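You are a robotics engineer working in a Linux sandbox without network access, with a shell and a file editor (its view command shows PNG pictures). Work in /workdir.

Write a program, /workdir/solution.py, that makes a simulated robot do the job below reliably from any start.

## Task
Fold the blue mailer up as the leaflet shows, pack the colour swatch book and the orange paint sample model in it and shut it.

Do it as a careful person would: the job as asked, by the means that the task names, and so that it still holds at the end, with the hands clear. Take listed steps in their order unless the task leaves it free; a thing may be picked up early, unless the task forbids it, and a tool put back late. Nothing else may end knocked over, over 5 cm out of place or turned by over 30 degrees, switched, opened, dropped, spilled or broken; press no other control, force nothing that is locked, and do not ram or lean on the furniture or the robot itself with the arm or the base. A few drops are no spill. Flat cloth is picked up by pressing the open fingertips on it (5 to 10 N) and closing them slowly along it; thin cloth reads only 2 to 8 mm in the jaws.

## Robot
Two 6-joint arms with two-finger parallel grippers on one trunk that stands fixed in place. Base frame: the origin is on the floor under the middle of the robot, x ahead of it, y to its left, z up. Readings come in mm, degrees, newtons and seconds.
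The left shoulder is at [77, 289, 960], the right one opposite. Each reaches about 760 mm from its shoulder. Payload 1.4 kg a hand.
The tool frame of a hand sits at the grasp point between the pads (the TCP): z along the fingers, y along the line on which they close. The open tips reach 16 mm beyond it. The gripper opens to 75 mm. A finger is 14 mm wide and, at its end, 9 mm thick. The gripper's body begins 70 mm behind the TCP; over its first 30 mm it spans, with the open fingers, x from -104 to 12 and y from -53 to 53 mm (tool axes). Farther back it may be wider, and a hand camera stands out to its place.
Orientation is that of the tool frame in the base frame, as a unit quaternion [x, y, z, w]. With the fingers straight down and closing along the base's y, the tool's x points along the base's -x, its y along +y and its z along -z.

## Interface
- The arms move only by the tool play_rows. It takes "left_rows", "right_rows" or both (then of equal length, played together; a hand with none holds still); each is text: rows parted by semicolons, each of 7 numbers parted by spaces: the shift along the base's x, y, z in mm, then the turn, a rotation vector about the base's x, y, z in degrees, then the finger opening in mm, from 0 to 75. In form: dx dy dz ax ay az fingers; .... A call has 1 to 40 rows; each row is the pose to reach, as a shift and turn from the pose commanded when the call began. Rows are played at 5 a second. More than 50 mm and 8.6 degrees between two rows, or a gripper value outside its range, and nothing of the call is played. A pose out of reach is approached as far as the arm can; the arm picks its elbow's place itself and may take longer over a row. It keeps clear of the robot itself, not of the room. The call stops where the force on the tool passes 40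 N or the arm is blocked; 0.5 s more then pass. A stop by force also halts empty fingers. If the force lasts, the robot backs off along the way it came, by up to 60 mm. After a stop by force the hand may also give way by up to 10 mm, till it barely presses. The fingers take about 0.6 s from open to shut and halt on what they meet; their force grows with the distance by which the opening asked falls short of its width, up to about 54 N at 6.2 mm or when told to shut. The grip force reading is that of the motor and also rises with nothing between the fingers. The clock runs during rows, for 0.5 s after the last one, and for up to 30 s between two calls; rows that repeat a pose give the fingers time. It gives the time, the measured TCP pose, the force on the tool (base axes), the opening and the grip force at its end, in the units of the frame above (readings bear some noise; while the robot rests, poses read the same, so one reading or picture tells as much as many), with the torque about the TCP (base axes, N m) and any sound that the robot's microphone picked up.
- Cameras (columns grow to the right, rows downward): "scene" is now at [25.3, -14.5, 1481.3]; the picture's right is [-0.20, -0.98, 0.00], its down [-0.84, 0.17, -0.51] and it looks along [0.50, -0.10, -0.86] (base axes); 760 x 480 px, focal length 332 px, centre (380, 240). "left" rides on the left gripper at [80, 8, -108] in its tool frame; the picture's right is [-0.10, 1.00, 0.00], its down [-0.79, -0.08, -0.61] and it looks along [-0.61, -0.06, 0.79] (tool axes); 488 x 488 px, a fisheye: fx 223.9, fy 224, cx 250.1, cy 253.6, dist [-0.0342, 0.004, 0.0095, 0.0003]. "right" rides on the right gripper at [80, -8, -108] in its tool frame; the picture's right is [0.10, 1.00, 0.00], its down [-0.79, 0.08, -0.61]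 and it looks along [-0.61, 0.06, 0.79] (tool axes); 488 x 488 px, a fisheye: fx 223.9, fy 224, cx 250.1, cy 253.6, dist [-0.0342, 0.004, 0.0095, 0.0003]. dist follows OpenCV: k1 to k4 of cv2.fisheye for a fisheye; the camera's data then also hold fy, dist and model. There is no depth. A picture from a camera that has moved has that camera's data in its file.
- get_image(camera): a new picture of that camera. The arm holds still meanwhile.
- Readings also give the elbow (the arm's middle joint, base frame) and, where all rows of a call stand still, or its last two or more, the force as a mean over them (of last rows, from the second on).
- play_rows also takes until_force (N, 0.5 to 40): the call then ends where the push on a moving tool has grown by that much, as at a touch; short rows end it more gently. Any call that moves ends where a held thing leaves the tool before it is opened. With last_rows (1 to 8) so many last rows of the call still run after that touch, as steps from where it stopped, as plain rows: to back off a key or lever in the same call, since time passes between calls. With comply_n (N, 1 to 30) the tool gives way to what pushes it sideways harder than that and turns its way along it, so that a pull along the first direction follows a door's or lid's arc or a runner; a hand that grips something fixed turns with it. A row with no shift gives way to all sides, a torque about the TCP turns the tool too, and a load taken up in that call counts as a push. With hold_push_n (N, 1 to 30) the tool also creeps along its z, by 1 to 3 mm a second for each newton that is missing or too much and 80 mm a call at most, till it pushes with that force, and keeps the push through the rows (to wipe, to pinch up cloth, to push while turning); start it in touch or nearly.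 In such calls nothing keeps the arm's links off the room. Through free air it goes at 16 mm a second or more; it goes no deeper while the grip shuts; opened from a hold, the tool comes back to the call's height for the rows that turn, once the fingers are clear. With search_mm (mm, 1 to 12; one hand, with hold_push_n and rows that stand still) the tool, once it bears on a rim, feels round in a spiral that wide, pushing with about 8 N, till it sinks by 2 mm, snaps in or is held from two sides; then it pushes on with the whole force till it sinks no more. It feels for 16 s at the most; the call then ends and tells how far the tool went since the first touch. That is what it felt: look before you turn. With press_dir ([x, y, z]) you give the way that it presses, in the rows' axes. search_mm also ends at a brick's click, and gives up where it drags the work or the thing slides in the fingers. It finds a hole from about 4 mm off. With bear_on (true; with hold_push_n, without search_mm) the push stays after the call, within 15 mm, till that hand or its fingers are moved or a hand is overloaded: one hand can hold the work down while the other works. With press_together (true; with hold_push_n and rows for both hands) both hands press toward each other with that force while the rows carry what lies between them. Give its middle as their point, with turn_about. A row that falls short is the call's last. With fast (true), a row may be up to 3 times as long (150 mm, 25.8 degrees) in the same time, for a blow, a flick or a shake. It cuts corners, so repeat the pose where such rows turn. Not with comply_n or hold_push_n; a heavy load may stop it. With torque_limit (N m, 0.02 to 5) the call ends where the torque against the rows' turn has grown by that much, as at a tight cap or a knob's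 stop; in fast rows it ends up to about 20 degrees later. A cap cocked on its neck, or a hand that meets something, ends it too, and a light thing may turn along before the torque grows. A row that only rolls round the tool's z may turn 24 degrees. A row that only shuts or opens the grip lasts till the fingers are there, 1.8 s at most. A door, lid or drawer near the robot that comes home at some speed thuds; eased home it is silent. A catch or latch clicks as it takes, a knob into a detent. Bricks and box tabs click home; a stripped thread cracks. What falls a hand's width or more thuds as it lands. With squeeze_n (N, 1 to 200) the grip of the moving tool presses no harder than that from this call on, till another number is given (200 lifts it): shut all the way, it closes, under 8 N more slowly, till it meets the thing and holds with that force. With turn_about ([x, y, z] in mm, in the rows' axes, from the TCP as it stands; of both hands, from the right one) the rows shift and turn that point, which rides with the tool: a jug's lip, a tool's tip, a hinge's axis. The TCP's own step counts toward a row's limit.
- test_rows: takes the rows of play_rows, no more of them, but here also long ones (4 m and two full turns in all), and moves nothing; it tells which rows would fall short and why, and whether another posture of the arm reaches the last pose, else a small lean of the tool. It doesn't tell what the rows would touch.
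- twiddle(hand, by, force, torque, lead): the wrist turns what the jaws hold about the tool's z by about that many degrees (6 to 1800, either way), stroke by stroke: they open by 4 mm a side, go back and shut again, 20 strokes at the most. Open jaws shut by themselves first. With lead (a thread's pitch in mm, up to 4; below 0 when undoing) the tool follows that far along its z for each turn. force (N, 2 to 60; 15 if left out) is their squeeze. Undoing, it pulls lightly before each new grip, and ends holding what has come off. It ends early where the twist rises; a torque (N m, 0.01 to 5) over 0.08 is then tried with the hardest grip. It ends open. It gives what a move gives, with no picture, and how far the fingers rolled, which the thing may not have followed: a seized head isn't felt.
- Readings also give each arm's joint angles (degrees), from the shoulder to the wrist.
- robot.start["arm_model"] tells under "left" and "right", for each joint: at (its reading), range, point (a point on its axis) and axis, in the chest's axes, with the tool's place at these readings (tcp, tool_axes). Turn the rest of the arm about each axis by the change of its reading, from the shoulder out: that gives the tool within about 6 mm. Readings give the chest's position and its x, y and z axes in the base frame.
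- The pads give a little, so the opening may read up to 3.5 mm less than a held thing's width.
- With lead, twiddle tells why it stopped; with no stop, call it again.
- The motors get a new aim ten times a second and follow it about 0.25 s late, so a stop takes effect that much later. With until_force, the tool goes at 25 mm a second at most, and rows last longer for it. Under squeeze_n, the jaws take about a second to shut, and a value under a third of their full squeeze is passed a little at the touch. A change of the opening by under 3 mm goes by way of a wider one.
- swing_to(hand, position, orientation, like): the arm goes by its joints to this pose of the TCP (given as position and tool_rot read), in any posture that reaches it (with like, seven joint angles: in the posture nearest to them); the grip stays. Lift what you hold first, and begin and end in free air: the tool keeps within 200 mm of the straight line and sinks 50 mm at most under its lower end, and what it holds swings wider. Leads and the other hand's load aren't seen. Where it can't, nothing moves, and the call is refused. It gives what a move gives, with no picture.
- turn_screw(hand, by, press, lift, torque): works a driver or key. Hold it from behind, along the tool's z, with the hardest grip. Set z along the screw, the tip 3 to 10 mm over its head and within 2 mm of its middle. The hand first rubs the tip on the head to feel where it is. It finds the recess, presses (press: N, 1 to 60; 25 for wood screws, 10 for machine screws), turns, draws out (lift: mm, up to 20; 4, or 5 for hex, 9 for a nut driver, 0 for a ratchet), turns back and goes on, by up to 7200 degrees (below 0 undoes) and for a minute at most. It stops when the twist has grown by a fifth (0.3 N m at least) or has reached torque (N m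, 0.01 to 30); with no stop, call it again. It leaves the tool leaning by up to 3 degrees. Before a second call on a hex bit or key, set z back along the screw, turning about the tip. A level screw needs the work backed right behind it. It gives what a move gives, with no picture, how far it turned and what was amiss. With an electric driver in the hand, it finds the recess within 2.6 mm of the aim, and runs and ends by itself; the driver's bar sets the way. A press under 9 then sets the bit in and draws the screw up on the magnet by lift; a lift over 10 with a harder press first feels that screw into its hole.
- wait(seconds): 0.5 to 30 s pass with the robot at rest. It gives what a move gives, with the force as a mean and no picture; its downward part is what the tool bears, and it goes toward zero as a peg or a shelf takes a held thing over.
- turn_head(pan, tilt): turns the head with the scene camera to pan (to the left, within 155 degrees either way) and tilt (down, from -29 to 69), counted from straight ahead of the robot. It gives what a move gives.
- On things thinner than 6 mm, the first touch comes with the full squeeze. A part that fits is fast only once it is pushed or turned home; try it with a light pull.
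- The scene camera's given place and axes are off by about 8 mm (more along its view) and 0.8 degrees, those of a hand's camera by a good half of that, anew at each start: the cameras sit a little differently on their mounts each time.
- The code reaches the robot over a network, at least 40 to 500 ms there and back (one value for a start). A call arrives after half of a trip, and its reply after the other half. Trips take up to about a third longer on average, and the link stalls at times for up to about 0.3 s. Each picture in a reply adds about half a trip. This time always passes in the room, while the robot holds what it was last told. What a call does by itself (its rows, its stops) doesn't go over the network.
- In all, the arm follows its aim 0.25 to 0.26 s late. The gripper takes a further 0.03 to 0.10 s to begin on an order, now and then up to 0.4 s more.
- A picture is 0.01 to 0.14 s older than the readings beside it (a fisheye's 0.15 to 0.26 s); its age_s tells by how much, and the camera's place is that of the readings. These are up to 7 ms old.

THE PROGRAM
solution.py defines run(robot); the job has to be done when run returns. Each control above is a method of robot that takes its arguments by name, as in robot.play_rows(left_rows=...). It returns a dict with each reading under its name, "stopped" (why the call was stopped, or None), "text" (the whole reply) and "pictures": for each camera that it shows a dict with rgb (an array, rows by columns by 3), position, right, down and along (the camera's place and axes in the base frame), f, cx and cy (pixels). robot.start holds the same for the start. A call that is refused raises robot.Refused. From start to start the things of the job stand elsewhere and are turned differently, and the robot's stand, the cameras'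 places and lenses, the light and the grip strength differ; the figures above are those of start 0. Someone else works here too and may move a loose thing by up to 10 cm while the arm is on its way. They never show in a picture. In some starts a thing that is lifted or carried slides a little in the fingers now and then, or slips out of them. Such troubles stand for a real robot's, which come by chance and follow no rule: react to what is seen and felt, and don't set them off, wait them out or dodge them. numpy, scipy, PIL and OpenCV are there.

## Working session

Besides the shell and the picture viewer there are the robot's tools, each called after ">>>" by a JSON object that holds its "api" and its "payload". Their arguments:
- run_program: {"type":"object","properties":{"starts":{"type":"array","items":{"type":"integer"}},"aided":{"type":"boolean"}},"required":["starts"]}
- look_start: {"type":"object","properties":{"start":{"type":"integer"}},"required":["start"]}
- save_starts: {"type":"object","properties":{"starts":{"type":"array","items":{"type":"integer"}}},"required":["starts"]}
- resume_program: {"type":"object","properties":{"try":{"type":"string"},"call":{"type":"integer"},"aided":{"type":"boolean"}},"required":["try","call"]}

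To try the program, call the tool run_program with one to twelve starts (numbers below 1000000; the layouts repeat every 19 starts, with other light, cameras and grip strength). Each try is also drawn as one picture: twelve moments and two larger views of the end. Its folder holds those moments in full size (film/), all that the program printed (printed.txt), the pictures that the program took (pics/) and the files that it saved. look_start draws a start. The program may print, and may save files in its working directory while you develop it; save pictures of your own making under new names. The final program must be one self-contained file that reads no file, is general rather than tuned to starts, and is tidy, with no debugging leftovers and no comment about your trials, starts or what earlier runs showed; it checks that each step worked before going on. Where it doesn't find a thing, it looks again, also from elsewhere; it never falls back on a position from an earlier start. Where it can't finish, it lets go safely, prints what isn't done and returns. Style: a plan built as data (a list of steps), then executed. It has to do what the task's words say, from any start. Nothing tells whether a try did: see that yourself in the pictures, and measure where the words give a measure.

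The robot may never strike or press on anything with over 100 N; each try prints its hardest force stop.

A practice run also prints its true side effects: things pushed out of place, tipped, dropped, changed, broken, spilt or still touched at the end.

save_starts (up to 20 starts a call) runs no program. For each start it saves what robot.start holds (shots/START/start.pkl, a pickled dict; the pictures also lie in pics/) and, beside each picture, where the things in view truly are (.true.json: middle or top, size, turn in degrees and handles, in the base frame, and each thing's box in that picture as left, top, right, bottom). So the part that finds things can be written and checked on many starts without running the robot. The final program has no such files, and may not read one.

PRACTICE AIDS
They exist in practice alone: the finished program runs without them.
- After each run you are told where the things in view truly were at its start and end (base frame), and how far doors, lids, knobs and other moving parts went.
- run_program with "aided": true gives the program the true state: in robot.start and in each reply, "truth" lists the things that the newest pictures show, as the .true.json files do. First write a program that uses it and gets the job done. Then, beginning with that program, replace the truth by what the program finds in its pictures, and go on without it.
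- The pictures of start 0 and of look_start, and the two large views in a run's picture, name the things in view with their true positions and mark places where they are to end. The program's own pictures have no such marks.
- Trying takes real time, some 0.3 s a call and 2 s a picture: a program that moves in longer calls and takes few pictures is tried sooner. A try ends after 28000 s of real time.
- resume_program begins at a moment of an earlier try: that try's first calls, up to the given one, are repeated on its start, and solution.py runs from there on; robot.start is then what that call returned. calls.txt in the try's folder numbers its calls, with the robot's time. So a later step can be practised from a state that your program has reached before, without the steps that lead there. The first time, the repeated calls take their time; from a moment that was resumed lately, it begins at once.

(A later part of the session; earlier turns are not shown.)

```bash
cd /workdir && cat act.py; cat tb; cat lg
```

```text
from eye import *

# ---------------------------------------------------------------- moving the robot

ROW_SHIFT, ROW_TURN = 44, 8.2
EMPTY = .9  # shut fingers that read less than this hold nothing


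class Trouble(Exception):
    """A step went otherwise than it should."""


class Aim(NamedTuple):
    """A commanded pose in the base frame."""
    tip: np.ndarray
    axes: np.ndarray
    gap: float

    @property
    def tcp(self):
        return self.tip - TIP * self.axes[:, 2]


def between(start, ends, shift, turn):
    """Rows that lead through the aims in steps of at most so many millimetres and degrees."""
    rows = []
    for end in ends:
        swing = rotvec(end.axes @ start.axes.T)
        count = int(max(np.linalg.norm(end.tip - start.tip) / shift, np.linalg.norm(swing) / turn)) + 1
        rows += [Aim(start.tip + share * (end.tip - start.tip), spin(share * swing) @ start.axes,
                     start.gap + share * (end.gap - start.gap)) for share in np.arange(1, count + 1) / count]
        start = end
    return rows


def within_reach(hand, aim):
    """The aim, leaned and shifted as little as it takes for the arm to reach it."""
    probes = np.r_[np.zeros((1, 6)), np.eye(6)]
    for _ in range(14):
        room = solve_joints(hand, aim.tip + probes[:, :3], spin(probes[:, 3:]) @ aim.axes)[1]
        if room[0] >= 1:
            return aim
        slope = room[1:] - room[0]
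        change = np.clip(slope * (1.3 - room[0]) / (slope @ slope + 1e-6), -4, 4)
        aim = Aim(aim.tip + change[:3], spin(change[3:]) @ aim.axes, aim.gap)
    raise Trouble(f'a pose is out of the {hand} arm\'s reach')


class Rig:
    """The robot, moved by poses in the mailer's frame."""

    def __init__(self, robot):
        self.robot, self.reading, self.belief = robot, robot.start, Belief()
        self.aims = {hand: self.read(hand) for hand in HANDS}
        self.lag = {hand: np.zeros(6) for hand in HANDS}
        self.holder = self.held_way = self.held_error = None  # the hand that the mailer goes with, and its pose on it
        self.mount_fits, self.heard = {hand: [] for hand in HANDS}, ''
        self.loads = {}  # points of a carried thing, in the axes of its hand
        self.adrift = set()  # the hands whose commanded pose is known only roughly
        for hand in HANDS:
            view, aim = View(hand, robot.start['pictures'][hand]), self.aims[hand]
            self.belief.nominal[hand] = self.belief.mount[hand] = np.linalg.inv(frame(aim.axes, aim.tip)) @ view.given

    def call(self, control, **arguments):
        try:
            reply = getattr(self.robot, control)(**arguments)
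        except self.robot.Refused as refusal:
            raise Trouble(f'{control} was refused: {refusal}') from refusal
        self.heard += str(reply.get('heard', ''))
        if 'left_position' in reply:
            self.reading = reply
        return reply

    def check_grips(self):
        for hand in HANDS:
            if (hand == self.holder or hand in self.loads) and self.opening(hand) < EMPTY:
                raise Trouble(f'the {hand} hand has lost what it held')

    def wait(self, seconds):
        self.call('wait', seconds=seconds)

    def read(self, hand):
        axes = Rotation.from_quat(self.reading[hand + '_tool_rot']).as_matrix()
        return Aim(self.reading[hand + '_position'] + TIP * axes[:, 2], axes, min(max(self.opening(hand), 0), 75))

    def opening(self, hand):
        return self.reading[hand + '_opening']

    def joints(self, hand, aim=None):
        return solve_joints(hand, *(aim or self.read(hand))[:2])[0]

    def true_frame(self, hand):
        tip, axes = hand_pose(hand, self.joints(hand) + self.belief.offsets(hand))
        return frame(axes, tip)

    def where(self, hand):
        """The pose that a hand has, in the mailer's frame."""
        local = np.linalg.inv(self.belief.pose) @ self.true_frame(hand)
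        return Way(local[:3, 3], local[:3, :3], self.aims[hand].gap)

    def local(self, way):
        """A pose in the base frame, in the mailer's frame."""
        return way._replace(at=out_of(self.belief.pose, way.at), axes=self.belief.pose[:3, :3].T @ way.axes)

    def view(self, camera):
        view = View(camera, self.call('get_image', camera=camera)['pictures'][camera])
        if camera in HANDS and len(self.mount_fits[camera]) < 4 and self.opening(camera) > 35:
            change, share = find_mount(view, self.belief.nominal[camera], self.opening(camera))
            if share > .85:
                self.mount_fits[camera].append(change)
                self.belief.mount[camera] = nudged(self.belief.nominal[camera], np.mean(self.mount_fits[camera], 0))
        parts = [into(self.true_frame(hand), load) for hand, load in self.loads.items()]
        for hand in HANDS:
            arm = arm_parts(hand, self.joints(hand) + self.belief.offsets(hand), self.read(hand).gap)
            parts += arm[:3] if hand == camera else arm
        view.hide(self.belief.camera(view)[0], parts)
        return view

    def command(self, hand, way, pose=None):
        """The joint angles to command for a pose, given that the joints read wrong and give under a load."""
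        pose = self.belief.pose if pose is None else pose
        q, room = solve_joints(hand, into(pose, way.tip), pose[:3, :3] @ way.axes)
        if room < -14:
            raise Trouble(f'a pose is out of the {hand} arm\'s reach')
        if way.press:
            q = q - way.press * jacobian(hand, q, Y * way.pad * way.gap / 2)[2] / JOINT_STIFFNESS
        return q - self.belief.offsets(hand)

    def aim(self, hand, way, pose=None):
        return Aim(*hand_pose(hand, self.command(hand, way, pose)), way.gap)

    def play(self, hand, aims, shift=36, turn=ROW_TURN, **options):
        rows = [within_reach(hand, row) for row in between(self.aims[hand], aims, shift, turn)]
        while rows:
            start, rows = self.aims[hand], between(self.aims[hand], rows, ROW_SHIFT + .1, ROW_TURN + .1)
            text = ';'.join(' '.join(f'{v:.2f}' for v in (*(row.tcp - start.tcp), *rotvec(row.axes @ start.axes.T),
                                                          np.clip(row.gap, 0, 75))) for row in rows[:40])
            reply = self.call('play_rows', **{hand + '_rows': text}, **options)
            short = next((reply[key] for key in reply if 'out of reach' in key), None)
            cut = reply['stopped'] or short
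            last = min(int(cut.split('row ')[1].split()[0]) if cut else 40, len(rows), 40) - 1
            if reply['stopped']:  # a stop resets the commanded poses of both hands
                other, pressing, rows = OTHER[hand], self.aims[OTHER[hand]], rows[last:]
                self.aims = {hand: self.read(hand)._replace(gap=rows[0].gap), other: self.read(other)._replace(gap=pressing.gap)}
                self.adrift.update(HANDS)
                if 'left the tool' not in cut:
                    raise Trouble(cut)
                if other == self.holder:
                    self.play(other, [pressing])
            elif short:
                self.aims[hand] = self.read(hand)._replace(gap=rows[last].gap)
                self.adrift.add(hand)
                raise Trouble(f'the {hand} arm fell short in {short}')
            else:
                self.aims[hand], rows = rows[last], rows[last + 1:]
            self.check_grips()

    def regain(self, hand):
        """Makes sure of the commanded pose, by commanding outright the one that the hand has."""
        if hand in self.adrift:
            self.aims[hand] = self.read(hand)._replace(gap=self.aims[hand].gap)
            self.call('swing_to', hand=hand, position=self.aims[hand].tcp.tolist(),
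                      orientation=Rotation.from_matrix(self.aims[hand].axes).as_quat().tolist(),
                      like=list(self.reading[hand + '_joint angles']))
            self.adrift.discard(hand)

    def go(self, hand, *ways, steady=False, **pace):
        """Goes through poses. With steady, it keeps making up for what the joints gave way when last eased."""
        self.lag[hand] = self.lag[hand] * steady
        self.play(hand, [Aim(*hand_pose(hand, self.command(hand, way) + self.lag[hand]), way.gap) for way in ways], **pace)

    def ease(self, hand, *ways, keep=.85):
        """Goes pose by pose, each time making up for what the soft joints gave way at the last one."""
        for way in ways:
            self.track()
            lag = keep * (self.joints(hand, self.aims[hand]) - self.joints(hand))
            self.lag[hand] = lag * min(1, 9 / max(abs(lag).max(), 1e-6))
            self.go(hand, way, steady=True, shift=14, turn=6)

    def held_place(self):
        """Where the mailer is, going by the holding hand alone."""
        held = self.true_frame(self.holder)
        turn = held[:3, :3] @ self.held_way.axes.T
        yaw = np.arctan2(turn[1, 0] - turn[0, 1], turn[0, 0] + turn[1, 1]) / RAD
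        return vec(*(held[:3, 3] - spin(Z * yaw) @ self.held_way.tip)[:2], yaw)

    def track(self):
        """Lets the believed mailer go along with the hand that holds it."""
        if self.holder:
            place = self.held_place()
            self.belief.mean[Belief.PLACE] = place + spin(Z * place[2]) @ self.held_error

    def anchor(self):
        if self.holder:
            place = self.held_place()
            error = self.belief.place - place
            self.held_error = spin(-Z * place[2]) @ vec(*error[:2], wrap(error[2]))

    def clearance(self, hand, path, gap, frames):
        """For each pose on a path of joint angles, the room between the hand and the card, the table and the other hand."""
        hull = np.r_[finger_points(max(gap, self.opening(hand)), 12), HAND_BODY, self.loads.get(hand, HAND_BODY[:0])]
        points = np.array([hull @ axes.T + tip for tip, axes in (hand_pose(hand, q + self.belief.offsets(hand)) for q in path)])
        others = into(self.true_frame(OTHER[hand]), vec((0, 0, 0), (-30, 0, -60), (-44, 0, -120), (-44, 0, -180), (70, 0, -130)))
        motor = wrist_motor(hand, np.array(path) + self.belief.offsets(hand))
        rooms = (card_distance(points.reshape(-1, 3), frames), card_distance(motor.reshape(-1, 3), frames) - MOTOR_RADIUS,
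                 points[..., 2] - TABLE - 25, np.linalg.norm(points[:, :, None] - others, axis=3) - 70)
        return np.min([room.reshape(len(path), -1).min(1) for room in rooms], 0)

    def travel(self, hand, way, pose=None):
        """Goes through free air by the joints, rising on the way as far as it takes to clear the mailer."""
        self.regain(hand)
        start, end, frames = self.joints(hand, self.aims[hand]), self.command(hand, way, pose), self.belief.frames()
        gap, count, routes = max(way.gap, self.aims[hand].gap), int(abs(end - start).max() / 6) + 2, []
        ends, at_ends = vec(*[hand_pose(hand, q)[0] for q in (start, end)]), self.clearance(hand, [start, end], gap, frames)
        least = min(2, *[solve_joints(hand, *hand_pose(hand, q))[1] for q in (start, end)]) - 4
        for rise, inward in itertools.product((0, 50, 110, 180, 250), (0, 60, 140)):
            def raised(q, share):
                tip, axes = hand_pose(hand, q)
                return solve_joints(hand, tip + share * (rise * Z + inward * unit((arm_root(hand) - tip) * (1, 1, 0))), axes)

            shares = np.linspace(0, 1, int(np.hypot(rise, inward) / 35) + 2)[1:-1]
            path, room = zip(*[raised(start, share) for share in shares],
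                             *[raised(start + share * (end - start), 1) for share in np.linspace(0, 1, count + 1)],
                             *[raised(end, share) for share in shares[::-1]])
            if min(room) > least:
                away = np.linalg.norm(vec(*[hand_pose(hand, q)[0] for q in path])[:, None] - ends, axis=2)
                wanted = np.minimum((at_ends - 4 + .15 * away).min(1), 22)
                routes.append(((self.clearance(hand, path, gap, frames) - wanted).min(), path))
                if routes[-1][0] > 0:
                    break
        if not routes:
            raise Trouble(f'the {hand} arm has no way there')
        score, path = max(routes, key=lambda route: route[0])
        self.tight(score)
        path = [*path, end]
        gaps = np.linspace(self.aims[hand].gap, way.gap, len(path))
        self.play(hand, [Aim(*hand_pose(hand, q), g) for q, g in zip(path, gaps)], shift=ROW_SHIFT)

    def park(self, hand):
        tip = vec(270, 400 * SIGN[hand], 930)
        self.regain(hand)
        if np.linalg.norm(self.aims[hand].tip - tip) > 45:
            self.travel(hand, Way(tip, spin(Z * 25 * SIGN[hand]) @ DOWN, self.aims[hand].gap), np.eye(4))

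    def touch_down(self, hand, way):
        """Sets both fingertips on the card, and learns from that how high they truly are."""
        way = way._replace(at=way.tip, pad=0)
        self.ease(hand, way.but(5 * Z))
        self.go(hand, way, *[way.but(press=8)] * 3, steady=True, shift=6)
        q, rows, misses = self.joints(hand) + self.belief.offsets(hand), np.zeros((2, len(self.belief.mean))), []
        tip, axes = hand_pose(hand, q)
        for row, pad in zip(rows, (1, -1)):
            offset = Y * pad * way.gap / 2
            row[Belief.JOINTS[hand]] = row[Belief.POSTURE[hand]] = jacobian(hand, q, offset)[2]
            row[Belief.HEIGHT] = -1
            misses.append(into(self.belief.pose, way.tip + way.axes @ offset)[2] - (tip + axes @ offset)[2])
        self.belief.observe(rows, np.clip(misses, -5, 5), .6)
        return misses
#!/bin/bash
# tb RUN : troubles of a run
for r in /workdir/runs/$1_start${2:-*}; do echo "# $(basename $r | sed 's/.*start//'): $(grep -E '^[a-z ]+: |GAVE|FAILED|STOP' $r/log.txt | cut -c1-100 | sed 's/ camera does not find the mailer where it should be/ LOST/; s/the //g' | uniq -c | sed 's/^ *//; s/^1 //' | tr '\n' ';')"; done
#!/bin/bash
# lg RUN [starts] [from-pattern] : logs of a run
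R=$1; S=${2:-*}; P=${3:-.}
for s in ${S//,/ }; do for r in /workdir/runs/${R}_start$s; do echo "# $(basename $r)"; cut -c1-170 $r/log.txt | sed 's/  */ /g; s/ err\[-\?[01] -\?[01] y-\?[01]\]//; s/-0\b/0/g' | awk -v p="$P" 'f||$0~p{f=1;print}' ; done; done; date +%H:%M
```

```bash
cd /workdir && mkdir -p old/042 && cp geo.py eye.py act.py ways.py job.py plan.py dev.py old/042/ && cat solution.py && cat q1.py | head -40
```

```text
import sys; sys.path.insert(0,'/workdir')
from dev import *
def run(robot): main(robot,os.environ.get('LAST'))
from dev import *
site=Site(177,578,vec(305,0))
P=lattice([(290,545),(-75,375),(-170,-20)],15)
for name,needs,ang in (('be',back_ear_needs(LEFT),{}),('side',side_needs(LEFT,False),{}),('roll',roll_needs(LEFT),{'left outer':48}),('rbe',back_ear_needs(RIGHT),{})):
    r=np.min([n.rooms(P).max(0) for n in needs],0); c=site.crowding({'front':80,'back':80,**ang},P)
    cost=np.maximum(15-r,0)+3*np.maximum(6-r,0)+.4*c
    print(name,*[f'[{ints(P[i])}] r{r[i]:.0f} c{c[i]:.0f} ={cost[i]:.0f};' for i in np.argsort(cost)[:40:5]])
```

>>> {"api": "run_program", "payload": {"starts": [95,97,98,99,100,102,103,104,109,110,111,113], "aided": true}}

```text
start 95: the program ran to its end; ended at 939 s after 497 calls; force stops 0; side effects: none; picture: runs/042_start95/film.png
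truly, at the start (base frame, mm): blue mailer middle [473.0, 72.0, 741.0], turned -33.0 degrees; colour swatch book middle [445.0, -289.0, 752.0], turned 86.0 degrees; blue mailer inside top [475.0, 75.0, 743.0], turned -33.0 degrees; orange paint sample model middle [521.0, -292.0, 753.0], turned 91.0 degrees; blue mailer left lid wing middle [478.0, 262.0, 741.0], turned to 0.0 degrees (shut 90.0, open 0.0); blue mailer left back ear middle [427.0, 198.0, 741.0], turned to 0.0 degrees (shut 90.0, open 0.0); blue mailer left inner wall middle [317.0, 173.0, 741.0], turned to -0.0 degrees (shut 90.0, open 0.0); blue mailer tuck flap middle [603.0, 273.0, 741.0], turned to -0.0 degrees (shut 90.0, open 0.0); blue mailer left wall top middle [345.0, 155.0, 741.0], turned to -0.0 degrees (shut 90.0, open 0.0); white sample tray middle [481.0, -291.0, 745.0], turned 88.0 degrees; blue mailer lid middle [561.0, 208.0, 741.0], turned to -0.0 degrees (shut 90.0, open 0.0); blue mailer left outer wall middle [373.0, 137.0, 741.0], turned to -0.0 degrees (shut 90.0, open 0.0); blue mailer back wall middle [518.0, 141.0, 741.0], turned to -0.0 degrees (shut 90.0, open 0.0)
truly, at the end (base frame, mm): blue mailer middle [443.0, 47.0, 741.0], turned -56.0 degrees; blue mailer inside top [446.0, 49.0, 743.0], turned -56.0 degrees; orange paint sample model middle [444.0, 43.0, 768.0], turned 119.0 degrees; white sample tray middle [479.0, -291.0, 745.0], turned 88.0 degrees; blue mailer left wall top middle [395.0, 117.0, 803.0], turned to 85.8 degrees (shut 90.0, open 0.0); blue mailer left outer wall middle [393.0, 120.0, 772.0], turned to 89.6 degrees (shut 90.0, open 0.0); blue mailer left inner wall middle [397.0, 114.0, 773.0], turned to 93.5 degrees (shut 90.0, open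 0.0); blue mailer left lid wing middle [400.0, 110.0, 781.0], turned to 90.7 degrees (shut 90.0, open 0.0); blue mailer left front ear middle [369.0, 99.0, 772.0], turned to 89.4 degrees (shut 90.0, open 0.0); blue mailer lid middle [443.0, 47.0, 803.0], turned to 87.8 degrees (shut 90.0, open 0.0); blue mailer back wall middle [485.0, 75.0, 772.0], turned to 91.3 degrees (shut 90.0, open 0.0); blue mailer tuck flap middle [402.0, 19.0, 777.0], turned to 91.2 degrees (shut 90.0, open 0.0); blue mailer front wall middle [398.0, 16.0, 772.0], turned to 85.1 degrees (shut 90.0, open 0.0); blue mailer right front ear middle [464.0, -42.0, 772.0], turned to 89.4 degrees (shut 90.0, open 0.0)
truly, parts that move: blue mailer left lid wing turns from 90 (shut) to 0 (open) degrees: 0 at the start, 0 to 153.6 on the way, 90.7 at the end; blue mailer left back ear turns from 90 (shut) to 0 (open) degrees: 0 at the start, -1.1 to 148.4 on the way, 89.5 at the end; blue mailer left inner wall turns from 90 (shut) to 0 (open) degrees: -0 at the start, -0.1 to 96.6 on the way, 93.5 at the end; blue mailer tuck flap turns from 90 (shut) to 0 (open) degrees: -0 at the start, -4.3 to 134.4 on the way, 91.2 at the end; blue mailer left wall top turns from 90 (shut) to 0 (open) degrees: -0 at the start, -0.1 to 98.1 on the way, 85.8 at the end; blue mailer lid turns from 90 (shut) to 0 (open) degrees: -0 at the start, -1 to 91.4 on the way, 87.8 at the end; blue mailer left outer wall turns from 90 (shut) to 0 (open) degrees: -0 at the start, -0 to 90.5 on the way, 89.6 at the end; blue mailer back wall turns from 90 (shut) to 0 (open) degrees: -0 at the start, -0 to 139.6 on the way, 91.3 at the end

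start 97: the program ran to its end; ended at 1147 s after 604 calls; force stops 3, the hardest at 40 N; side effects: none; picture: runs/042_start97/film.png
truly, at the start (base frame, mm): blue mailer middle [333.0, 200.0, 741.0], turned -67.0 degrees; colour swatch book middle [461.0, -184.0, 752.0], turned -60.0 degrees; blue mailer inside top [337.0, 202.0, 743.0], turned -67.0 degrees; orange paint sample model middle [396.0, -224.0, 753.0], turned -55.0 degrees; blue mailer front wall middle [258.0, 168.0, 741.0], turned to 0.0 degrees (shut 90.0, open 0.0); blue mailer left front ear middle [217.0, 268.0, 741.0], turned to -0.0 degrees (shut 90.0, open 0.0); blue mailer left outer wall middle [286.0, 310.0, 741.0], turned to -0.0 degrees (shut 90.0, open 0.0); blue mailer right front ear middle [301.0, 70.0, 741.0], turned to -0.0 degrees (shut 90.0, open 0.0); blue mailer back wall middle [409.0, 233.0, 741.0], turned to -0.0 degrees (shut 90.0, open 0.0); blue mailer right outer wall middle [379.0, 91.0, 741.0], turned to -0.0 degrees (shut 90.0, open 0.0); blue mailer left wall top middle [273.0, 341.0, 741.0], turned to -0.0 degrees (shut 90.0, open 0.0); blue mailer left back ear middle [365.0, 331.0, 741.0], turned to 0.0 degrees (shut 90.0, open 0.0); blue mailer right wall top middle [393.0, 60.0, 741.0], turned to -0.0 degrees (shut 90.0, open 0.0); blue mailer left inner wall middle [260.0, 371.0, 741.0], turned to -0.0 degrees (shut 90.0, open 0.0); blue mailer right back ear middle [449.0, 133.0, 741.0], turned to 0.0 degrees (shut 90.0, open 0.0); blue mailer right inner wall middle [406.0, 29.0, 741.0], turned to -0.0 degrees (shut 90.0, open 0.0)
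truly, at the end (base frame, mm): blue mailer middle [454.0, 50.0, 741.0], turned -57.0 degrees; blue mailer inside top [457.0, 52.0, 743.0], turned -57.0 degrees; white sample tray middle [432.0, -202.0, 745.0], turned -58.0 degrees; blue mailer left wall top middle [408.0, 122.0, 803.0], turned to 86.9 degrees (shut 90.0, open 0.0); blue mailer left outer wall middle [406.0, 124.0, 772.0], turned to 89.5 degrees (shut 90.0, open 0.0); blue mailer left inner wall middle [410.0, 118.0, 773.0], turned to 92.5 degrees (shut 90.0, open 0.0); blue mailer left lid wing middle [413.0, 115.0, 779.0], turned to 90.3 degrees (shut 90.0, open 0.0); blue mailer left front ear middle [381.0, 105.0, 772.0], turned to 89.4 degrees (shut 90.0, open 0.0); blue mailer lid middle [454.0, 50.0, 802.0], turned to 89.7 degrees (shut 90.0, open 0.0); blue mailer back wall middle [496.0, 77.0, 772.0], turned to 91.3 degrees (shut 90.0, open 0.0); blue mailer right front ear middle [473.0, -39.0, 772.0], turned to 89.4 degrees (shut 90.0, open 0.0); blue mailer tuck flap middle [412.0, 23.0, 774.0], turned to 89.6 degrees (shut 90.0, open 0.0); blue mailer front wall middle [408.0, 21.0, 772.0], turned to 85.3 degrees (shut 90.0, open 0.0); blue mailer right wall top middle [500.0, -22.0, 803.0], turned to 81.8 degrees (shut 90.0, open 0.0)
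truly, parts that move: blue mailer front wall turns from 90 (shut) to 0 (open) degrees: 0 at the start, -0.1 to 147.6 on the way, 85.3 at the end; blue mailer left front ear turns from 90 (shut) to 0 (open) degrees: -0 at the start, -26.4 to 141.6 on the way, 89.4 at the end; blue mailer left outer wall turns from 90 (shut) to 0 (open) degrees: -0 at the start, -0 to 90.5 on the way, 89.5 at the end; blue mailer right front ear turns from 90 (shut) to 0 (open) degrees: -0 at the start, -26.4 to 139.3 on the way, 89.4 at the end; blue mailer back wall turns from 90 (shut) to 0 (open) degrees: -0 at the start, -0.1 to 140.3 on the way, 91.3 at the end; blue mailer right outer wall turns from 90 (shut) to 0 (open) degrees: -0 at the start, -1.1 to 90.4 on the way, 89.6 at the end; blue mailer left wall top turns from 90 (shut) to 0 (open) degrees: -0 at the start, -0.3 to 98.7 on the way, 86.9 at the end; blue mailer left back ear turns from 90 (shut) to 0 (open) degrees: 0 at the start, -1.3 to 147.2 on the way, 89.5 at the end

start 98: the program ran to its end; ended at 882 s after 447 calls; force stops 0; side effects: sample box flap is still touched; picture: runs/042_start98/film.png
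truly, at the start (base frame, mm): blue mailer middle [411.0, 312.0, 741.0], turned -73.0 degrees; colour swatch book middle [502.0, -52.0, 752.0], turned -116.0 degrees; blue mailer inside top [415.0, 313.0, 743.0], turned -73.0 degrees; orange paint sample model middle [433.0, -22.0, 753.0], turned -111.0 degrees; blue mailer front wall middle [333.0, 287.0, 741.0], turned to 0.0 degrees (shut 90.0, open 0.0); blue mailer right front ear middle [366.0, 185.0, 741.0], turned to -0.0 degrees (shut 90.0, open 0.0); blue mailer left front ear middle [302.0, 390.0, 741.0], turned to -0.0 degrees (shut 90.0, open 0.0); blue mailer right outer wall middle [446.0, 198.0, 741.0], turned to -0.0 degrees (shut 90.0, open 0.0); blue mailer right wall top middle [456.0, 166.0, 741.0], turned to -0.0 degrees (shut 90.0, open 0.0); blue mailer left outer wall middle [376.0, 425.0, 741.0], turned to -0.0 degrees (shut 90.0, open 0.0); blue mailer right inner wall middle [466.0, 134.0, 741.0], turned to -0.0 degrees (shut 90.0, open 0.0); blue mailer back wall middle [489.0, 336.0, 741.0], turned to -0.0 degrees (shut 90.0, open 0.0); blue mailer right back ear middle [520.0, 233.0, 741.0], turned to 0.0 degrees (shut 90.0, open 0.0); blue mailer left wall top middle [366.0, 458.0, 741.0], turned to -0.0 degrees (shut 90.0, open 0.0); blue mailer left back ear middle [456.0, 438.0, 741.0], turned to 0.0 degrees (shut 90.0, open 0.0); blue mailer left inner wall middle [356.0, 489.0, 741.0], turned to -0.0 degrees (shut 90.0, open 0.0)
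truly, at the end (base frame, mm): blue mailer middle [340.0, 314.0, 741.0], turned 87.0 degrees; colour swatch book middle [343.0, 320.0, 751.0], turned -94.0 degrees; orange paint sample model middle [343.0, 315.0, 768.0], turned 88.0 degrees; blue mailer tuck flap middle [272.0, 318.0, 928.0], turned to -0.3 degrees (shut 90.0, open 0.0); blue mailer right lid wing middle [285.0, 417.0, 852.0], turned to 0.0 degrees (shut 90.0, open 0.0); blue mailer lid middle [280.0, 318.0, 852.0], turned to -2.9 degrees (shut 90.0, open 0.0); blue mailer right wall top middle [345.0, 399.0, 803.0], turned to 87.2 degrees (shut 90.0, open 0.0); blue mailer right back ear middle [314.0, 401.0, 772.0], turned to 89.4 degrees (shut 90.0, open 0.0); blue mailer right inner wall middle [345.0, 396.0, 773.0], turned to 92.1 degrees (shut 90.0, open 0.0); blue mailer back wall middle [287.0, 317.0, 772.0], turned to 86.8 degrees (shut 90.0, open 0.0); blue mailer left lid wing middle [275.0, 218.0, 852.0], turned to 0.7 degrees (shut 90.0, open 0.0); blue mailer front wall middle [393.0, 311.0, 772.0], turned to 86.5 degrees (shut 90.0, open 0.0); blue mailer left wall top middle [335.0, 229.0, 803.0], turned to 85.9 degrees (shut 90.0, open 0.0); blue mailer left inner wall middle [336.0, 233.0, 773.0], turned to 93.4 degrees (shut 90.0, open 0.0); blue mailer left outer wall middle [335.0, 226.0, 772.0], turned to 89.5 degrees (shut 90.0, open 0.0); blue mailer left front ear middle [366.0, 228.0, 772.0], turned to 89.4 degrees (shut 90.0, open 0.0)
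truly, parts that move: blue mailer front wall turns from 90 (shut) to 0 (open) degrees: 0 at the start, 0 to 147.3 on the way, 86.5 at the end; blue mailer right front ear turns from 90 (shut) to 0 (open) degrees: -0 at the start, -25.3 to 145.6 on the way, 89.4 at the end; blue mailer left front ear turns from 90 (shut) to 0 (open) degrees: -0 at the start, -25.3 to 148 on the way, 89.4 at the end; blue mailer right outer wall turns from 90 (shut) to 0 (open) degrees: -0 at the start, -0 to 90.4 on the way, 89.5 at the end; blue mailer right wall top turns from 90 (shut) to 0 (open) degrees: -0 at the start, -0.1 to 99 on the way, 87.2 at the end; blue mailer left outer wall turns from 90 (shut) to 0 (open) degrees: -0 at the start, -0 to 90.4 on the way, 89.5 at the end; blue mailer right inner wall turns from 90 (shut) to 0 (open) degrees: -0 at the start, -0 to 109 on the way, 92.1 at the end; blue mailer back wall turns from 90 (shut) to 0 (open) degrees: -0 at the start, -0.1 to 140.5 on the way, 86.8 at the end

start 99: the program ran to its end; ended at 977 s after 518 calls; force stops 0; side effects: none; picture: runs/042_start99/film.png
truly, at the start (base frame, mm): blue mailer middle [452.0, 178.0, 741.0], turned -66.0 degrees; colour swatch book middle [567.0, -295.0, 752.0], turned -179.0 degrees; blue mailer inside top [456.0, 180.0, 743.0], turned -66.0 degrees; orange paint sample model middle [562.0, -219.0, 753.0], turned -174.0 degrees; blue mailer left inner wall middle [376.0, 348.0, 741.0], turned to -0.0 degrees (shut 90.0, open 0.0); blue mailer left wall top middle [390.0, 318.0, 741.0], turned to -0.0 degrees (shut 90.0, open 0.0); blue mailer left outer wall middle [404.0, 287.0, 741.0], turned to -0.0 degrees (shut 90.0, open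 0.0); blue mailer left back ear middle [482.0, 309.0, 741.0], turned to 0.0 degrees (shut 90.0, open 0.0); blue mailer left front ear middle [335.0, 243.0, 741.0], turned to -0.0 degrees (shut 90.0, open 0.0); blue mailer left lid wing middle [560.0, 335.0, 741.0], turned to 0.0 degrees (shut 90.0, open 0.0); blue mailer back wall middle [527.0, 211.0, 741.0], turned to -0.0 degrees (shut 90.0, open 0.0); blue mailer front wall middle [377.0, 145.0, 741.0], turned to 0.0 degrees (shut 90.0, open 0.0); white sample tray middle [565.0, -259.0, 745.0], turned -177.0 degrees; blue mailer lid middle [600.0, 244.0, 741.0], turned to -0.0 degrees (shut 90.0, open 0.0)
truly, at the end (base frame, mm): blue mailer middle [446.0, 54.0, 741.0], turned -143.0 degrees; orange paint sample model middle [438.0, 57.0, 768.0], turned 36.0 degrees; white sample tray middle [565.0, -258.0, 745.0], turned -177.0 degrees; blue mailer front wall middle [414.0, 97.0, 772.0], turned to 85.7 degrees (shut 90.0, open 0.0); blue mailer tuck flap middle [416.0, 93.0, 774.0], turned to 89.5 degrees (shut 90.0, open 0.0); blue mailer left wall top middle [514.0, 105.0, 802.0], turned to 91.4 degrees (shut 90.0, open 0.0); blue mailer lid middle [446.0, 53.0, 802.0], turned to 89.9 degrees (shut 90.0, open 0.0); blue mailer left lid wing middle [508.0, 99.0, 779.0], turned to 89.6 degrees (shut 90.0, open 0.0); blue mailer left inner wall middle [511.0, 102.0, 773.0], turned to 87.9 degrees (shut 90.0, open 0.0); blue mailer left outer wall middle [517.0, 107.0, 772.0], turned to 89.5 degrees (shut 90.0, open 0.0); blue mailer right wall top middle [378.0, 3.0, 803.0], turned to 82.9 degrees (shut 90.0, open 0.0); blue mailer right outer wall middle [375.0, 1.0, 772.0], turned to 89.6 degrees (shut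 90.0, open 0.0); blue mailer right lid wing middle [385.0, 7.0, 779.0], turned to 91.3 degrees (shut 90.0, open 0.0); blue mailer right inner wall middle [381.0, 5.0, 774.0], turned to 96.4 degrees (shut 90.0, open 0.0)
truly, parts that move: blue mailer left inner wall turns from 90 (shut) to 0 (open) degrees: -0 at the start, -0 to 111.3 on the way, 87.9 at the end; blue mailer left wall top turns from 90 (shut) to 0 (open) degrees: -0 at the start, -0.1 to 98.5 on the way, 91.4 at the end; blue mailer left outer wall turns from 90 (shut) to 0 (open) degrees: -0 at the start, -0.4 to 90.4 on the way, 89.5 at the end; blue mailer left back ear turns from 90 (shut) to 0 (open) degrees: 0 at the start, -1.2 to 145.2 on the way, 89.4 at the end; blue mailer left front ear turns from 90 (shut) to 0 (open) degrees: -0 at the start, -23.1 to 147.5 on the way, 89.4 at the end; blue mailer left lid wing turns from 90 (shut) to 0 (open) degrees: 0 at the start, -1.2 to 152 on the way, 89.6 at the end; blue mailer back wall turns from 90 (shut) to 0 (open) degrees: -0 at the start, -0.2 to 139.9 on the way, 91.2 at the end; blue mailer front wall turns from 90 (shut) to 0 (open) degrees: 0 at the start, 0 to 146.5 on the way, 85.7 at the end

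start 100: the program ran to its end; ended at 1120 s after 547 calls; force stops 0; side effects: none; picture: runs/042_start100/film.png
truly, at the start (base frame, mm): blue mailer middle [428.0, 197.0, 741.0], turned -106.0 degrees; colour swatch book middle [508.0, -290.0, 752.0], turned -148.0 degrees; blue mailer inside top [432.0, 196.0, 743.0], turned -106.0 degrees; orange paint sample model middle [466.0, -227.0, 753.0], turned -143.0 degrees; blue mailer left front ear middle [380.0, 322.0, 741.0], turned to -0.0 degrees (shut 90.0, open 0.0); blue mailer left inner wall middle [480.0, 375.0, 741.0], turned to -0.0 degrees (shut 90.0, open 0.0); blue mailer left wall top middle [470.0, 344.0, 741.0], turned to -0.0 degrees (shut 90.0, open 0.0); blue mailer left outer wall middle [461.0, 311.0, 741.0], turned to -0.0 degrees (shut 90.0, open 0.0); blue mailer front wall middle [350.0, 219.0, 741.0], turned to 0.0 degrees (shut 90.0, open 0.0); white sample tray middle [488.0, -260.0, 745.0], turned -146.0 degrees; blue mailer left back ear middle [535.0, 278.0, 741.0], turned to 0.0 degrees (shut 90.0, open 0.0)
truly, at the end (base frame, mm): blue mailer middle [426.0, 93.0, 741.0], turned -146.0 degrees; orange paint sample model middle [432.0, 85.0, 768.0], turned -144.0 degrees; blue mailer tuck flap middle [399.0, 134.0, 800.0], turned to 98.5 degrees (shut 90.0, open 0.0); white sample tray middle [480.0, -249.0, 745.0], turned -147.0 degrees; blue mailer front wall middle [396.0, 139.0, 772.0], turned to 84.1 degrees (shut 90.0, open 0.0); blue mailer lid middle [427.0, 92.0, 815.0], turned to 74.6 degrees (shut 90.0, open 0.0); blue mailer left lid wing middle [487.0, 139.0, 793.0], turned to 91.9 degrees (shut 90.0, open 0.0); blue mailer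 left wall top middle [497.0, 141.0, 803.0], turned to 80.5 degrees (shut 90.0, open 0.0); blue mailer left inner wall middle [494.0, 138.0, 774.0], turned to 98.7 degrees (shut 90.0, open 0.0); blue mailer left outer wall middle [499.0, 142.0, 772.0], turned to 89.6 degrees (shut 90.0, open 0.0); blue mailer right lid wing middle [361.0, 54.0, 793.0], turned to 93.0 degrees (shut 90.0, open 0.0); blue mailer right wall top middle [355.0, 46.0, 803.0], turned to 81.6 degrees (shut 90.0, open 0.0); blue mailer right inner wall middle [358.0, 48.0, 774.0], turned to 97.7 degrees (shut 90.0, open 0.0); blue mailer right outer wall middle [352.0, 44.0, 772.0], turned to 89.6 degrees (shut 90.0, open 0.0); blue mailer back wall middle [454.0, 51.0, 772.0], turned to 91.1 degrees (shut 90.0, open 0.0)
truly, parts that move: blue mailer left front ear turns from 90 (shut) to 0 (open) degrees: -0 at the start, -23.1 to 144.3 on the way, 89.4 at the end; blue mailer left inner wall turns from 90 (shut) to 0 (open) degrees: -0 at the start, -0.1 to 108.7 on the way, 98.7 at the end; blue mailer left wall top turns from 90 (shut) to 0 (open) degrees: -0 at the start, -0.1 to 98.3 on the way, 80.5 at the end; blue mailer left outer wall turns from 90 (shut) to 0 (open) degrees: -0 at the start, -0 to 90.4 on the way, 89.6 at the end; blue mailer front wall turns from 90 (shut) to 0 (open) degrees: 0 at the start, 0 to 144.8 on the way, 84.1 at the end; blue mailer left back ear turns from 90 (shut) to 0 (open) degrees: 0 at the start, -1.3 to 138.3 on the way, 89.4 at the end; blue mailer right front ear turns from 90 (shut) to 0 (open) degrees: -0 at the start, -22.8 to 142.6 on the way, 89.4 at the end; blue mailer back wall turns from 90 (shut) to 0 (open) degrees: -0 at the start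, -0.2 to 140.1 on the way, 91.1 at the end

start 102: the program ran to its end; ended at 1049 s after 514 calls; force stops 0; side effects: none; picture: runs/042_start102/film.png
truly, at the start (base frame, mm): blue mailer middle [377.0, 293.0, 741.0], turned -120.0 degrees; colour swatch book middle [551.0, -155.0, 752.0], turned -147.0 degrees; blue mailer inside top [380.0, 291.0, 743.0], turned -120.0 degrees; orange paint sample model middle [508.0, -93.0, 753.0], turned -142.0 degrees; blue mailer right outer wall middle [317.0, 190.0, 741.0], turned to -0.0 degrees (shut 90.0, open 0.0); blue mailer right front ear middle [253.0, 240.0, 741.0], turned to -0.0 degrees (shut 90.0, open 0.0); blue mailer right wall top middle [300.0, 161.0, 741.0], turned to -0.0 degrees (shut 90.0, open 0.0); blue mailer front wall middle [306.0, 334.0, 741.0], turned to 0.0 degrees (shut 90.0, open 0.0); blue mailer right back ear middle [393.0, 160.0, 741.0], turned to 0.0 degrees (shut 90.0, open 0.0); blue mailer right inner wall middle [284.0, 132.0, 741.0], turned to -0.0 degrees (shut 90.0, open 0.0); blue mailer back wall middle [448.0, 252.0, 741.0], turned to -0.0 degrees (shut 90.0, open 0.0); blue mailer right lid wing middle [468.0, 126.0, 741.0], turned to 0.0 degrees (shut 90.0, open 0.0); blue mailer left front ear middle [361.0, 427.0, 741.0], turned to -0.0 degrees (shut 90.0, open 0.0); blue mailer left outer wall middle [436.0, 396.0, 741.0], turned to -0.0 degrees (shut 90.0, open 0.0); blue mailer lid middle [518.0, 212.0, 741.0], turned to -0.0 degrees (shut 90.0, open 0.0); blue mailer left back ear middle [500.0, 346.0, 741.0], turned to 0.0 degrees (shut 90.0, open 0.0)
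truly, at the end (base frame, mm): blue mailer middle [427.0, 114.0, 741.0], turned -140.0 degrees; orange paint sample model middle [432.0, 121.0, 768.0], turned -133.0 degrees; blue mailer front wall middle [393.0, 156.0, 772.0], turned to 86.4 degrees (shut 90.0, open 0.0); blue mailer tuck flap middle [396.0, 152.0, 775.0], turned to 90.2 degrees (shut 90.0, open 0.0); blue mailer left wall top middle [493.0, 169.0, 803.0], turned to 82.7 degrees (shut 90.0, open 0.0); blue mailer lid middle [427.0, 114.0, 802.0], turned to 89.2 degrees (shut 90.0, open 0.0); blue mailer left lid wing middle [487.0, 163.0, 780.0], turned to 89.5 degrees (shut 90.0, open 0.0); blue mailer left inner wall middle [490.0, 166.0, 774.0], turned to 96.6 degrees (shut 90.0, open 0.0); blue mailer left outer wall middle [495.0, 171.0, 772.0], turned to 89.6 degrees (shut 90.0, open 0.0); blue mailer right wall top middle [361.0, 60.0, 803.0], turned to 88.4 degrees (shut 90.0, open 0.0); blue mailer right lid wing middle [369.0, 66.0, 780.0], turned to 93.2 degrees (shut 90.0, open 0.0); blue mailer right inner wall middle [364.0, 63.0, 773.0], turned to 91.0 degrees (shut 90.0, open 0.0); blue mailer right outer wall middle [359.0, 58.0, 772.0], turned to 89.5 degrees (shut 90.0, open 0.0); white sample tray middle [529.0, -123.0, 745.0], turned -146.0 degrees; blue mailer back wall middle [459.0, 75.0, 772.0], turned to 91.3 degrees (shut 90.0, open 0.0)
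truly, parts that move: blue mailer right outer wall turns from 90 (shut) to 0 (open) degrees: -0 at the start, -0 to 90.4 on the way, 89.5 at the end; blue mailer right front ear turns from 90 (shut) to 0 (open) degrees: -0 at the start, -25.6 to 139.9 on the way, 89.4 at the end; blue mailer right wall top turns from 90 (shut) to 0 (open) degrees: -0 at the start, -0 to 98.6 on the way, 88.4 at the end; blue mailer front wall turns from 90 (shut) to 0 (open) degrees: 0 at the start, 0 to 147.4 on the way, 86.4 at the end; blue mailer right back ear turns from 90 (shut) to 0 (open) degrees: 0 at the start, -7.3 to 147.2 on the way, 89.5 at the end; blue mailer right inner wall turns from 90 (shut) to 0 (open) degrees: -0 at the start, -0 to 109.4 on the way, 91 at the end; blue mailer back wall turns from 90 (shut) to 0 (open) degrees: -0 at the start, -1.2 to 139.8 on the way, 91.3 at the end; blue mailer right lid wing turns from 90 (shut) to 0 (open) degrees: 0 at the start, 0 to 157.9 on the way, 93.2 at the end

start 103: the program ran to its end; ended at 1058 s after 588 calls; force stops 0; side effects: none; picture: runs/042_start103/film.png
truly, at the start (base frame, mm): blue mailer middle [421.0, 259.0, 741.0], turned -178.0 degrees; colour swatch book middle [315.0, -107.0, 752.0], turned 8.0 degrees; blue mailer inside top [421.0, 255.0, 743.0], turned -178.0 degrees; orange paint sample model middle [328.0, -182.0, 753.0], turned 13.0 degrees; blue mailer right outer wall middle [302.0, 255.0, 741.0], turned to -0.0 degrees (shut 90.0, open 0.0); blue mailer right back ear middle [316.0, 175.0, 741.0], turned to 0.0 degrees (shut 90.0, open 0.0); blue mailer right wall top middle [268.0, 254.0, 741.0], turned to -0.0 degrees (shut 90.0, open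 0.0); blue mailer back wall middle [423.0, 176.0, 741.0], turned to -0.0 degrees (shut 90.0, open 0.0); white sample tray middle [321.0, -143.0, 745.0], turned 10.0 degrees; blue mailer right front ear middle [310.0, 336.0, 741.0], turned to -0.0 degrees (shut 90.0, open 0.0); blue mailer front wall middle [418.0, 340.0, 741.0], turned to 0.0 degrees (shut 90.0, open 0.0); blue mailer right inner wall middle [235.0, 253.0, 741.0], turned to -0.0 degrees (shut 90.0, open 0.0); blue mailer right lid wing middle [327.0, 93.0, 741.0], turned to 0.0 degrees (shut 90.0, open 0.0); blue mailer lid middle [426.0, 96.0, 741.0], turned to -0.0 degrees (shut 90.0, open 0.0); blue mailer tuck flap middle [428.0, 20.0, 741.0], turned to -0.0 degrees (shut 90.0, open 0.0); blue mailer left outer wall middle [539.0, 262.0, 741.0], turned to -0.0 degrees (shut 90.0, open 0.0)
truly, at the end (base frame, mm): blue mailer middle [425.0, 106.0, 793.0], turned -138.0 degrees; colour swatch book middle [451.0, 87.0, 778.0], turned -133.0 degrees; blue mailer inside top [426.0, 105.0, 789.0], turned -138.0 degrees; orange paint sample model middle [458.0, 68.0, 753.0], turned 44.0 degrees; white sample tray middle [320.0, -160.0, 745.0], turned 10.0 degrees; blue mailer front wall middle [445.0, 84.0, 846.0], turned to 87.0 degrees (shut 90.0, open 0.0); blue mailer left inner wall middle [507.0, 137.0, 793.0], turned to 98.0 degrees (shut 90.0, open 0.0); blue mailer right front ear middle [382.0, 27.0, 823.0], turned to 89.4 degrees (shut 90.0, open 0.0); blue mailer left wall top middle [529.0, 118.0, 793.0], turned to 81.2 degrees (shut 90.0, open 0.0); blue mailer back wall middle [446.0, 84.0, 742.0], turned to 90.4 degrees (shut 90.0, open 0.0); blue mailer right outer wall middle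 [380.0, 24.0, 793.0], turned to 89.5 degrees (shut 90.0, open 0.0); blue mailer right wall top middle [403.0, 4.0, 793.0], turned to 92.8 degrees (shut 90.0, open 0.0); blue mailer right lid wing middle [443.0, -26.0, 767.0], turned to 92.3 degrees (shut 90.0, open 0.0)
truly, parts that move: blue mailer right outer wall turns from 90 (shut) to 0 (open) degrees: -0 at the start, -0 to 90.4 on the way, 89.5 at the end; blue mailer right back ear turns from 90 (shut) to 0 (open) degrees: 0 at the start, -7.3 to 153.9 on the way, 89.5 at the end; blue mailer right wall top turns from 90 (shut) to 0 (open) degrees: -0 at the start, -0.1 to 97.8 on the way, 92.8 at the end; blue mailer back wall turns from 90 (shut) to 0 (open) degrees: -0 at the start, -0 to 139.8 on the way, 90.4 at the end; blue mailer right front ear turns from 90 (shut) to 0 (open) degrees: -0 at the start, -27.8 to 142 on the way, 89.4 at the end; blue mailer front wall turns from 90 (shut) to 0 (open) degrees: 0 at the start, 0 to 148.5 on the way, 87 at the end; blue mailer right inner wall turns from 90 (shut) to 0 (open) degrees: -0 at the start, -0 to 110.7 on the way, 86.5 at the end; blue mailer right lid wing turns from 90 (shut) to 0 (open) degrees: 0 at the start, -0.1 to 156.8 on the way, 92.3 at the end

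start 104: the program ran to its end; ended at 1207 s after 585 calls; force stops 0; side effects: none; picture: runs/042_start104/film.png
truly, at the start (base frame, mm): blue mailer middle [462.0, 254.0, 741.0], turned -53.0 degrees; colour swatch book middle [508.0, -80.0, 752.0], turned 168.0 degrees; blue mailer inside top [465.0, 257.0, 743.0], turned -53.0 degrees; orange paint sample model middle [521.0, -5.0, 753.0], turned 173.0 degrees; blue mailer left front ear middle [333.0, 292.0, 741.0], turned to -0.0 degrees (shut 90.0, open 0.0); blue mailer left outer wall middle [390.0, 349.0, 741.0], turned to -0.0 degrees (shut 90.0, open 0.0); blue mailer left wall top middle [370.0, 376.0, 741.0], turned to -0.0 degrees (shut 90.0, open 0.0); blue mailer front wall middle [397.0, 205.0, 741.0], turned to 0.0 degrees (shut 90.0, open 0.0); blue mailer left inner wall middle [350.0, 403.0, 741.0], turned to -0.0 degrees (shut 90.0, open 0.0); blue mailer left back ear middle [461.0, 389.0, 741.0], turned to 0.0 degrees (shut 90.0, open 0.0); blue mailer back wall middle [527.0, 304.0, 741.0], turned to -0.0 degrees (shut 90.0, open 0.0); blue mailer right front ear middle [462.0, 120.0, 741.0], turned to -0.0 degrees (shut 90.0, open 0.0); blue mailer right outer wall middle [534.0, 159.0, 741.0], turned to -0.0 degrees (shut 90.0, open 0.0); blue mailer left lid wing middle [532.0, 431.0, 741.0], turned to 0.0 degrees (shut 90.0, open 0.0); blue mailer lid middle [592.0, 352.0, 741.0], turned to -0.0 degrees (shut 90.0, open 0.0); blue mailer right back ear middle [591.0, 217.0, 741.0], turned to 0.0 degrees (shut 90.0, open 0.0)
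truly, at the end (base frame, mm): blue mailer middle [444.0, 151.0, 741.0], turned -29.0 degrees; blue mailer inside top [446.0, 154.0, 743.0], turned -29.0 degrees; blue mailer left wall top middle [369.0, 191.0, 803.0], turned to 83.5 degrees (shut 90.0, open 0.0); blue mailer left lid wing middle [374.0, 184.0, 795.0], turned to 89.0 degrees (shut 90.0, open 0.0); blue mailer left outer wall middle [366.0, 193.0, 772.0], turned to 89.6 degrees (shut 90.0, open 0.0); blue mailer left inner wall middle [372.0, 190.0, 774.0], turned to 95.8 degrees (shut 90.0, open 0.0); blue mailer left front ear middle [353.0, 163.0, 773.0], turned to 89.4 degrees (shut 90.0, open 0.0); blue mailer lid middle [445.0, 153.0, 816.0], turned to 72.7 degrees (shut 90.0, open 0.0); blue mailer back wall middle [468.0, 195.0, 772.0], turned to 91.3 degrees (shut 90.0, open 0.0); blue mailer tuck flap middle [420.0, 108.0, 803.0], turned to 98.5 degrees (shut 90.0, open 0.0); blue mailer front wall middle [417.0, 102.0, 771.0], turned to 82.9 degrees (shut 90.0, open 0.0); blue mailer right lid wing middle [508.0, 111.0, 795.0], turned to 94.2 degrees (shut 90.0, open 0.0); blue mailer right wall top middle [518.0, 110.0, 803.0], turned to 84.9 degrees (shut 90.0, open 0.0); blue mailer right inner wall middle [515.0, 112.0, 773.0], turned to 94.4 degrees (shut 90.0, open 0.0); blue mailer right outer wall middle [521.0, 108.0, 772.0], turned to 89.6 degrees (shut 90.0, open 0.0)
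truly, parts that move: blue mailer left front ear turns from 90 (shut) to 0 (open) degrees: -0 at the start, -25.5 to 146.2 on the way, 89.4 at the end; blue mailer left outer wall turns from 90 (shut) to 0 (open) degrees: -0 at the start, -0 to 90.4 on the way, 89.6 at the end; blue mailer left wall top turns from 90 (shut) to 0 (open) degrees: -0 at the start, -0.1 to 98.8 on the way, 83.5 at the end; blue mailer front wall turns from 90 (shut) to 0 (open) degrees: 0 at the start, 0 to 147.3 on the way, 82.9 at the end; blue mailer left inner wall turns from 90 (shut) to 0 (open) degrees: -0 at the start, -0.1 to 110.1 on the way, 95.8 at the end; blue mailer left back ear turns from 90 (shut) to 0 (open) degrees: 0 at the start, -1 to 145.2 on the way, 89.5 at the end; blue mailer back wall turns from 90 (shut) to 0 (open) degrees: -0 at the start, -0.1 to 139.5 on the way, 91.3 at the end; blue mailer right front ear turns from 90 (shut) to 0 (open) degrees: -0 at the start, -25.5 to 145 on the way, 89.4 at the end

start 109: the program ran to its end; ended at 983 s after 527 calls; force stops 1, the hardest at 40 N; side effects: none; picture: runs/042_start109/film.png
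truly, at the start (base frame, mm): blue mailer middle [427.0, 276.0, 741.0], turned -70.0 degrees; colour swatch book middle [502.0, -77.0, 752.0], turned -67.0 degrees; blue mailer inside top [431.0, 277.0, 743.0], turned -70.0 degrees; orange paint sample model middle [434.0, -110.0, 753.0], turned -62.0 degrees; blue mailer front wall middle [350.0, 248.0, 741.0], turned to 0.0 degrees (shut 90.0, open 0.0); blue mailer right front ear middle [388.0, 147.0, 741.0], turned to -0.0 degrees (shut 90.0, open 0.0); blue mailer left front ear middle [315.0, 349.0, 741.0], turned to -0.0 degrees (shut 90.0, open 0.0); blue mailer right outer wall middle [468.0, 164.0, 741.0], turned to -0.0 degrees (shut 90.0, open 0.0); blue mailer left outer wall middle [387.0, 388.0, 741.0], turned to -0.0 degrees (shut 90.0, open 0.0); blue mailer right wall top middle [479.0, 132.0, 741.0], turned to -0.0 degrees (shut 90.0, open 0.0); blue mailer left wall top middle [375.0, 420.0, 741.0], turned to -0.0 degrees (shut 90.0, open 0.0); blue mailer back wall middle [504.0, 304.0, 741.0], turned to -0.0 degrees (shut 90.0, open 0.0); blue mailer right inner wall middle [491.0, 101.0, 741.0], turned to -0.0 degrees (shut 90.0, open 0.0); blue mailer left inner wall middle [364.0, 451.0, 741.0], turned to -0.0 degrees (shut 90.0, open 0.0); blue mailer right back ear middle [540.0, 203.0, 741.0], turned to 0.0 degrees (shut 90.0, open 0.0); blue mailer left back ear middle [466.0, 405.0, 741.0], turned to 0.0 degrees (shut 90.0, open 0.0)
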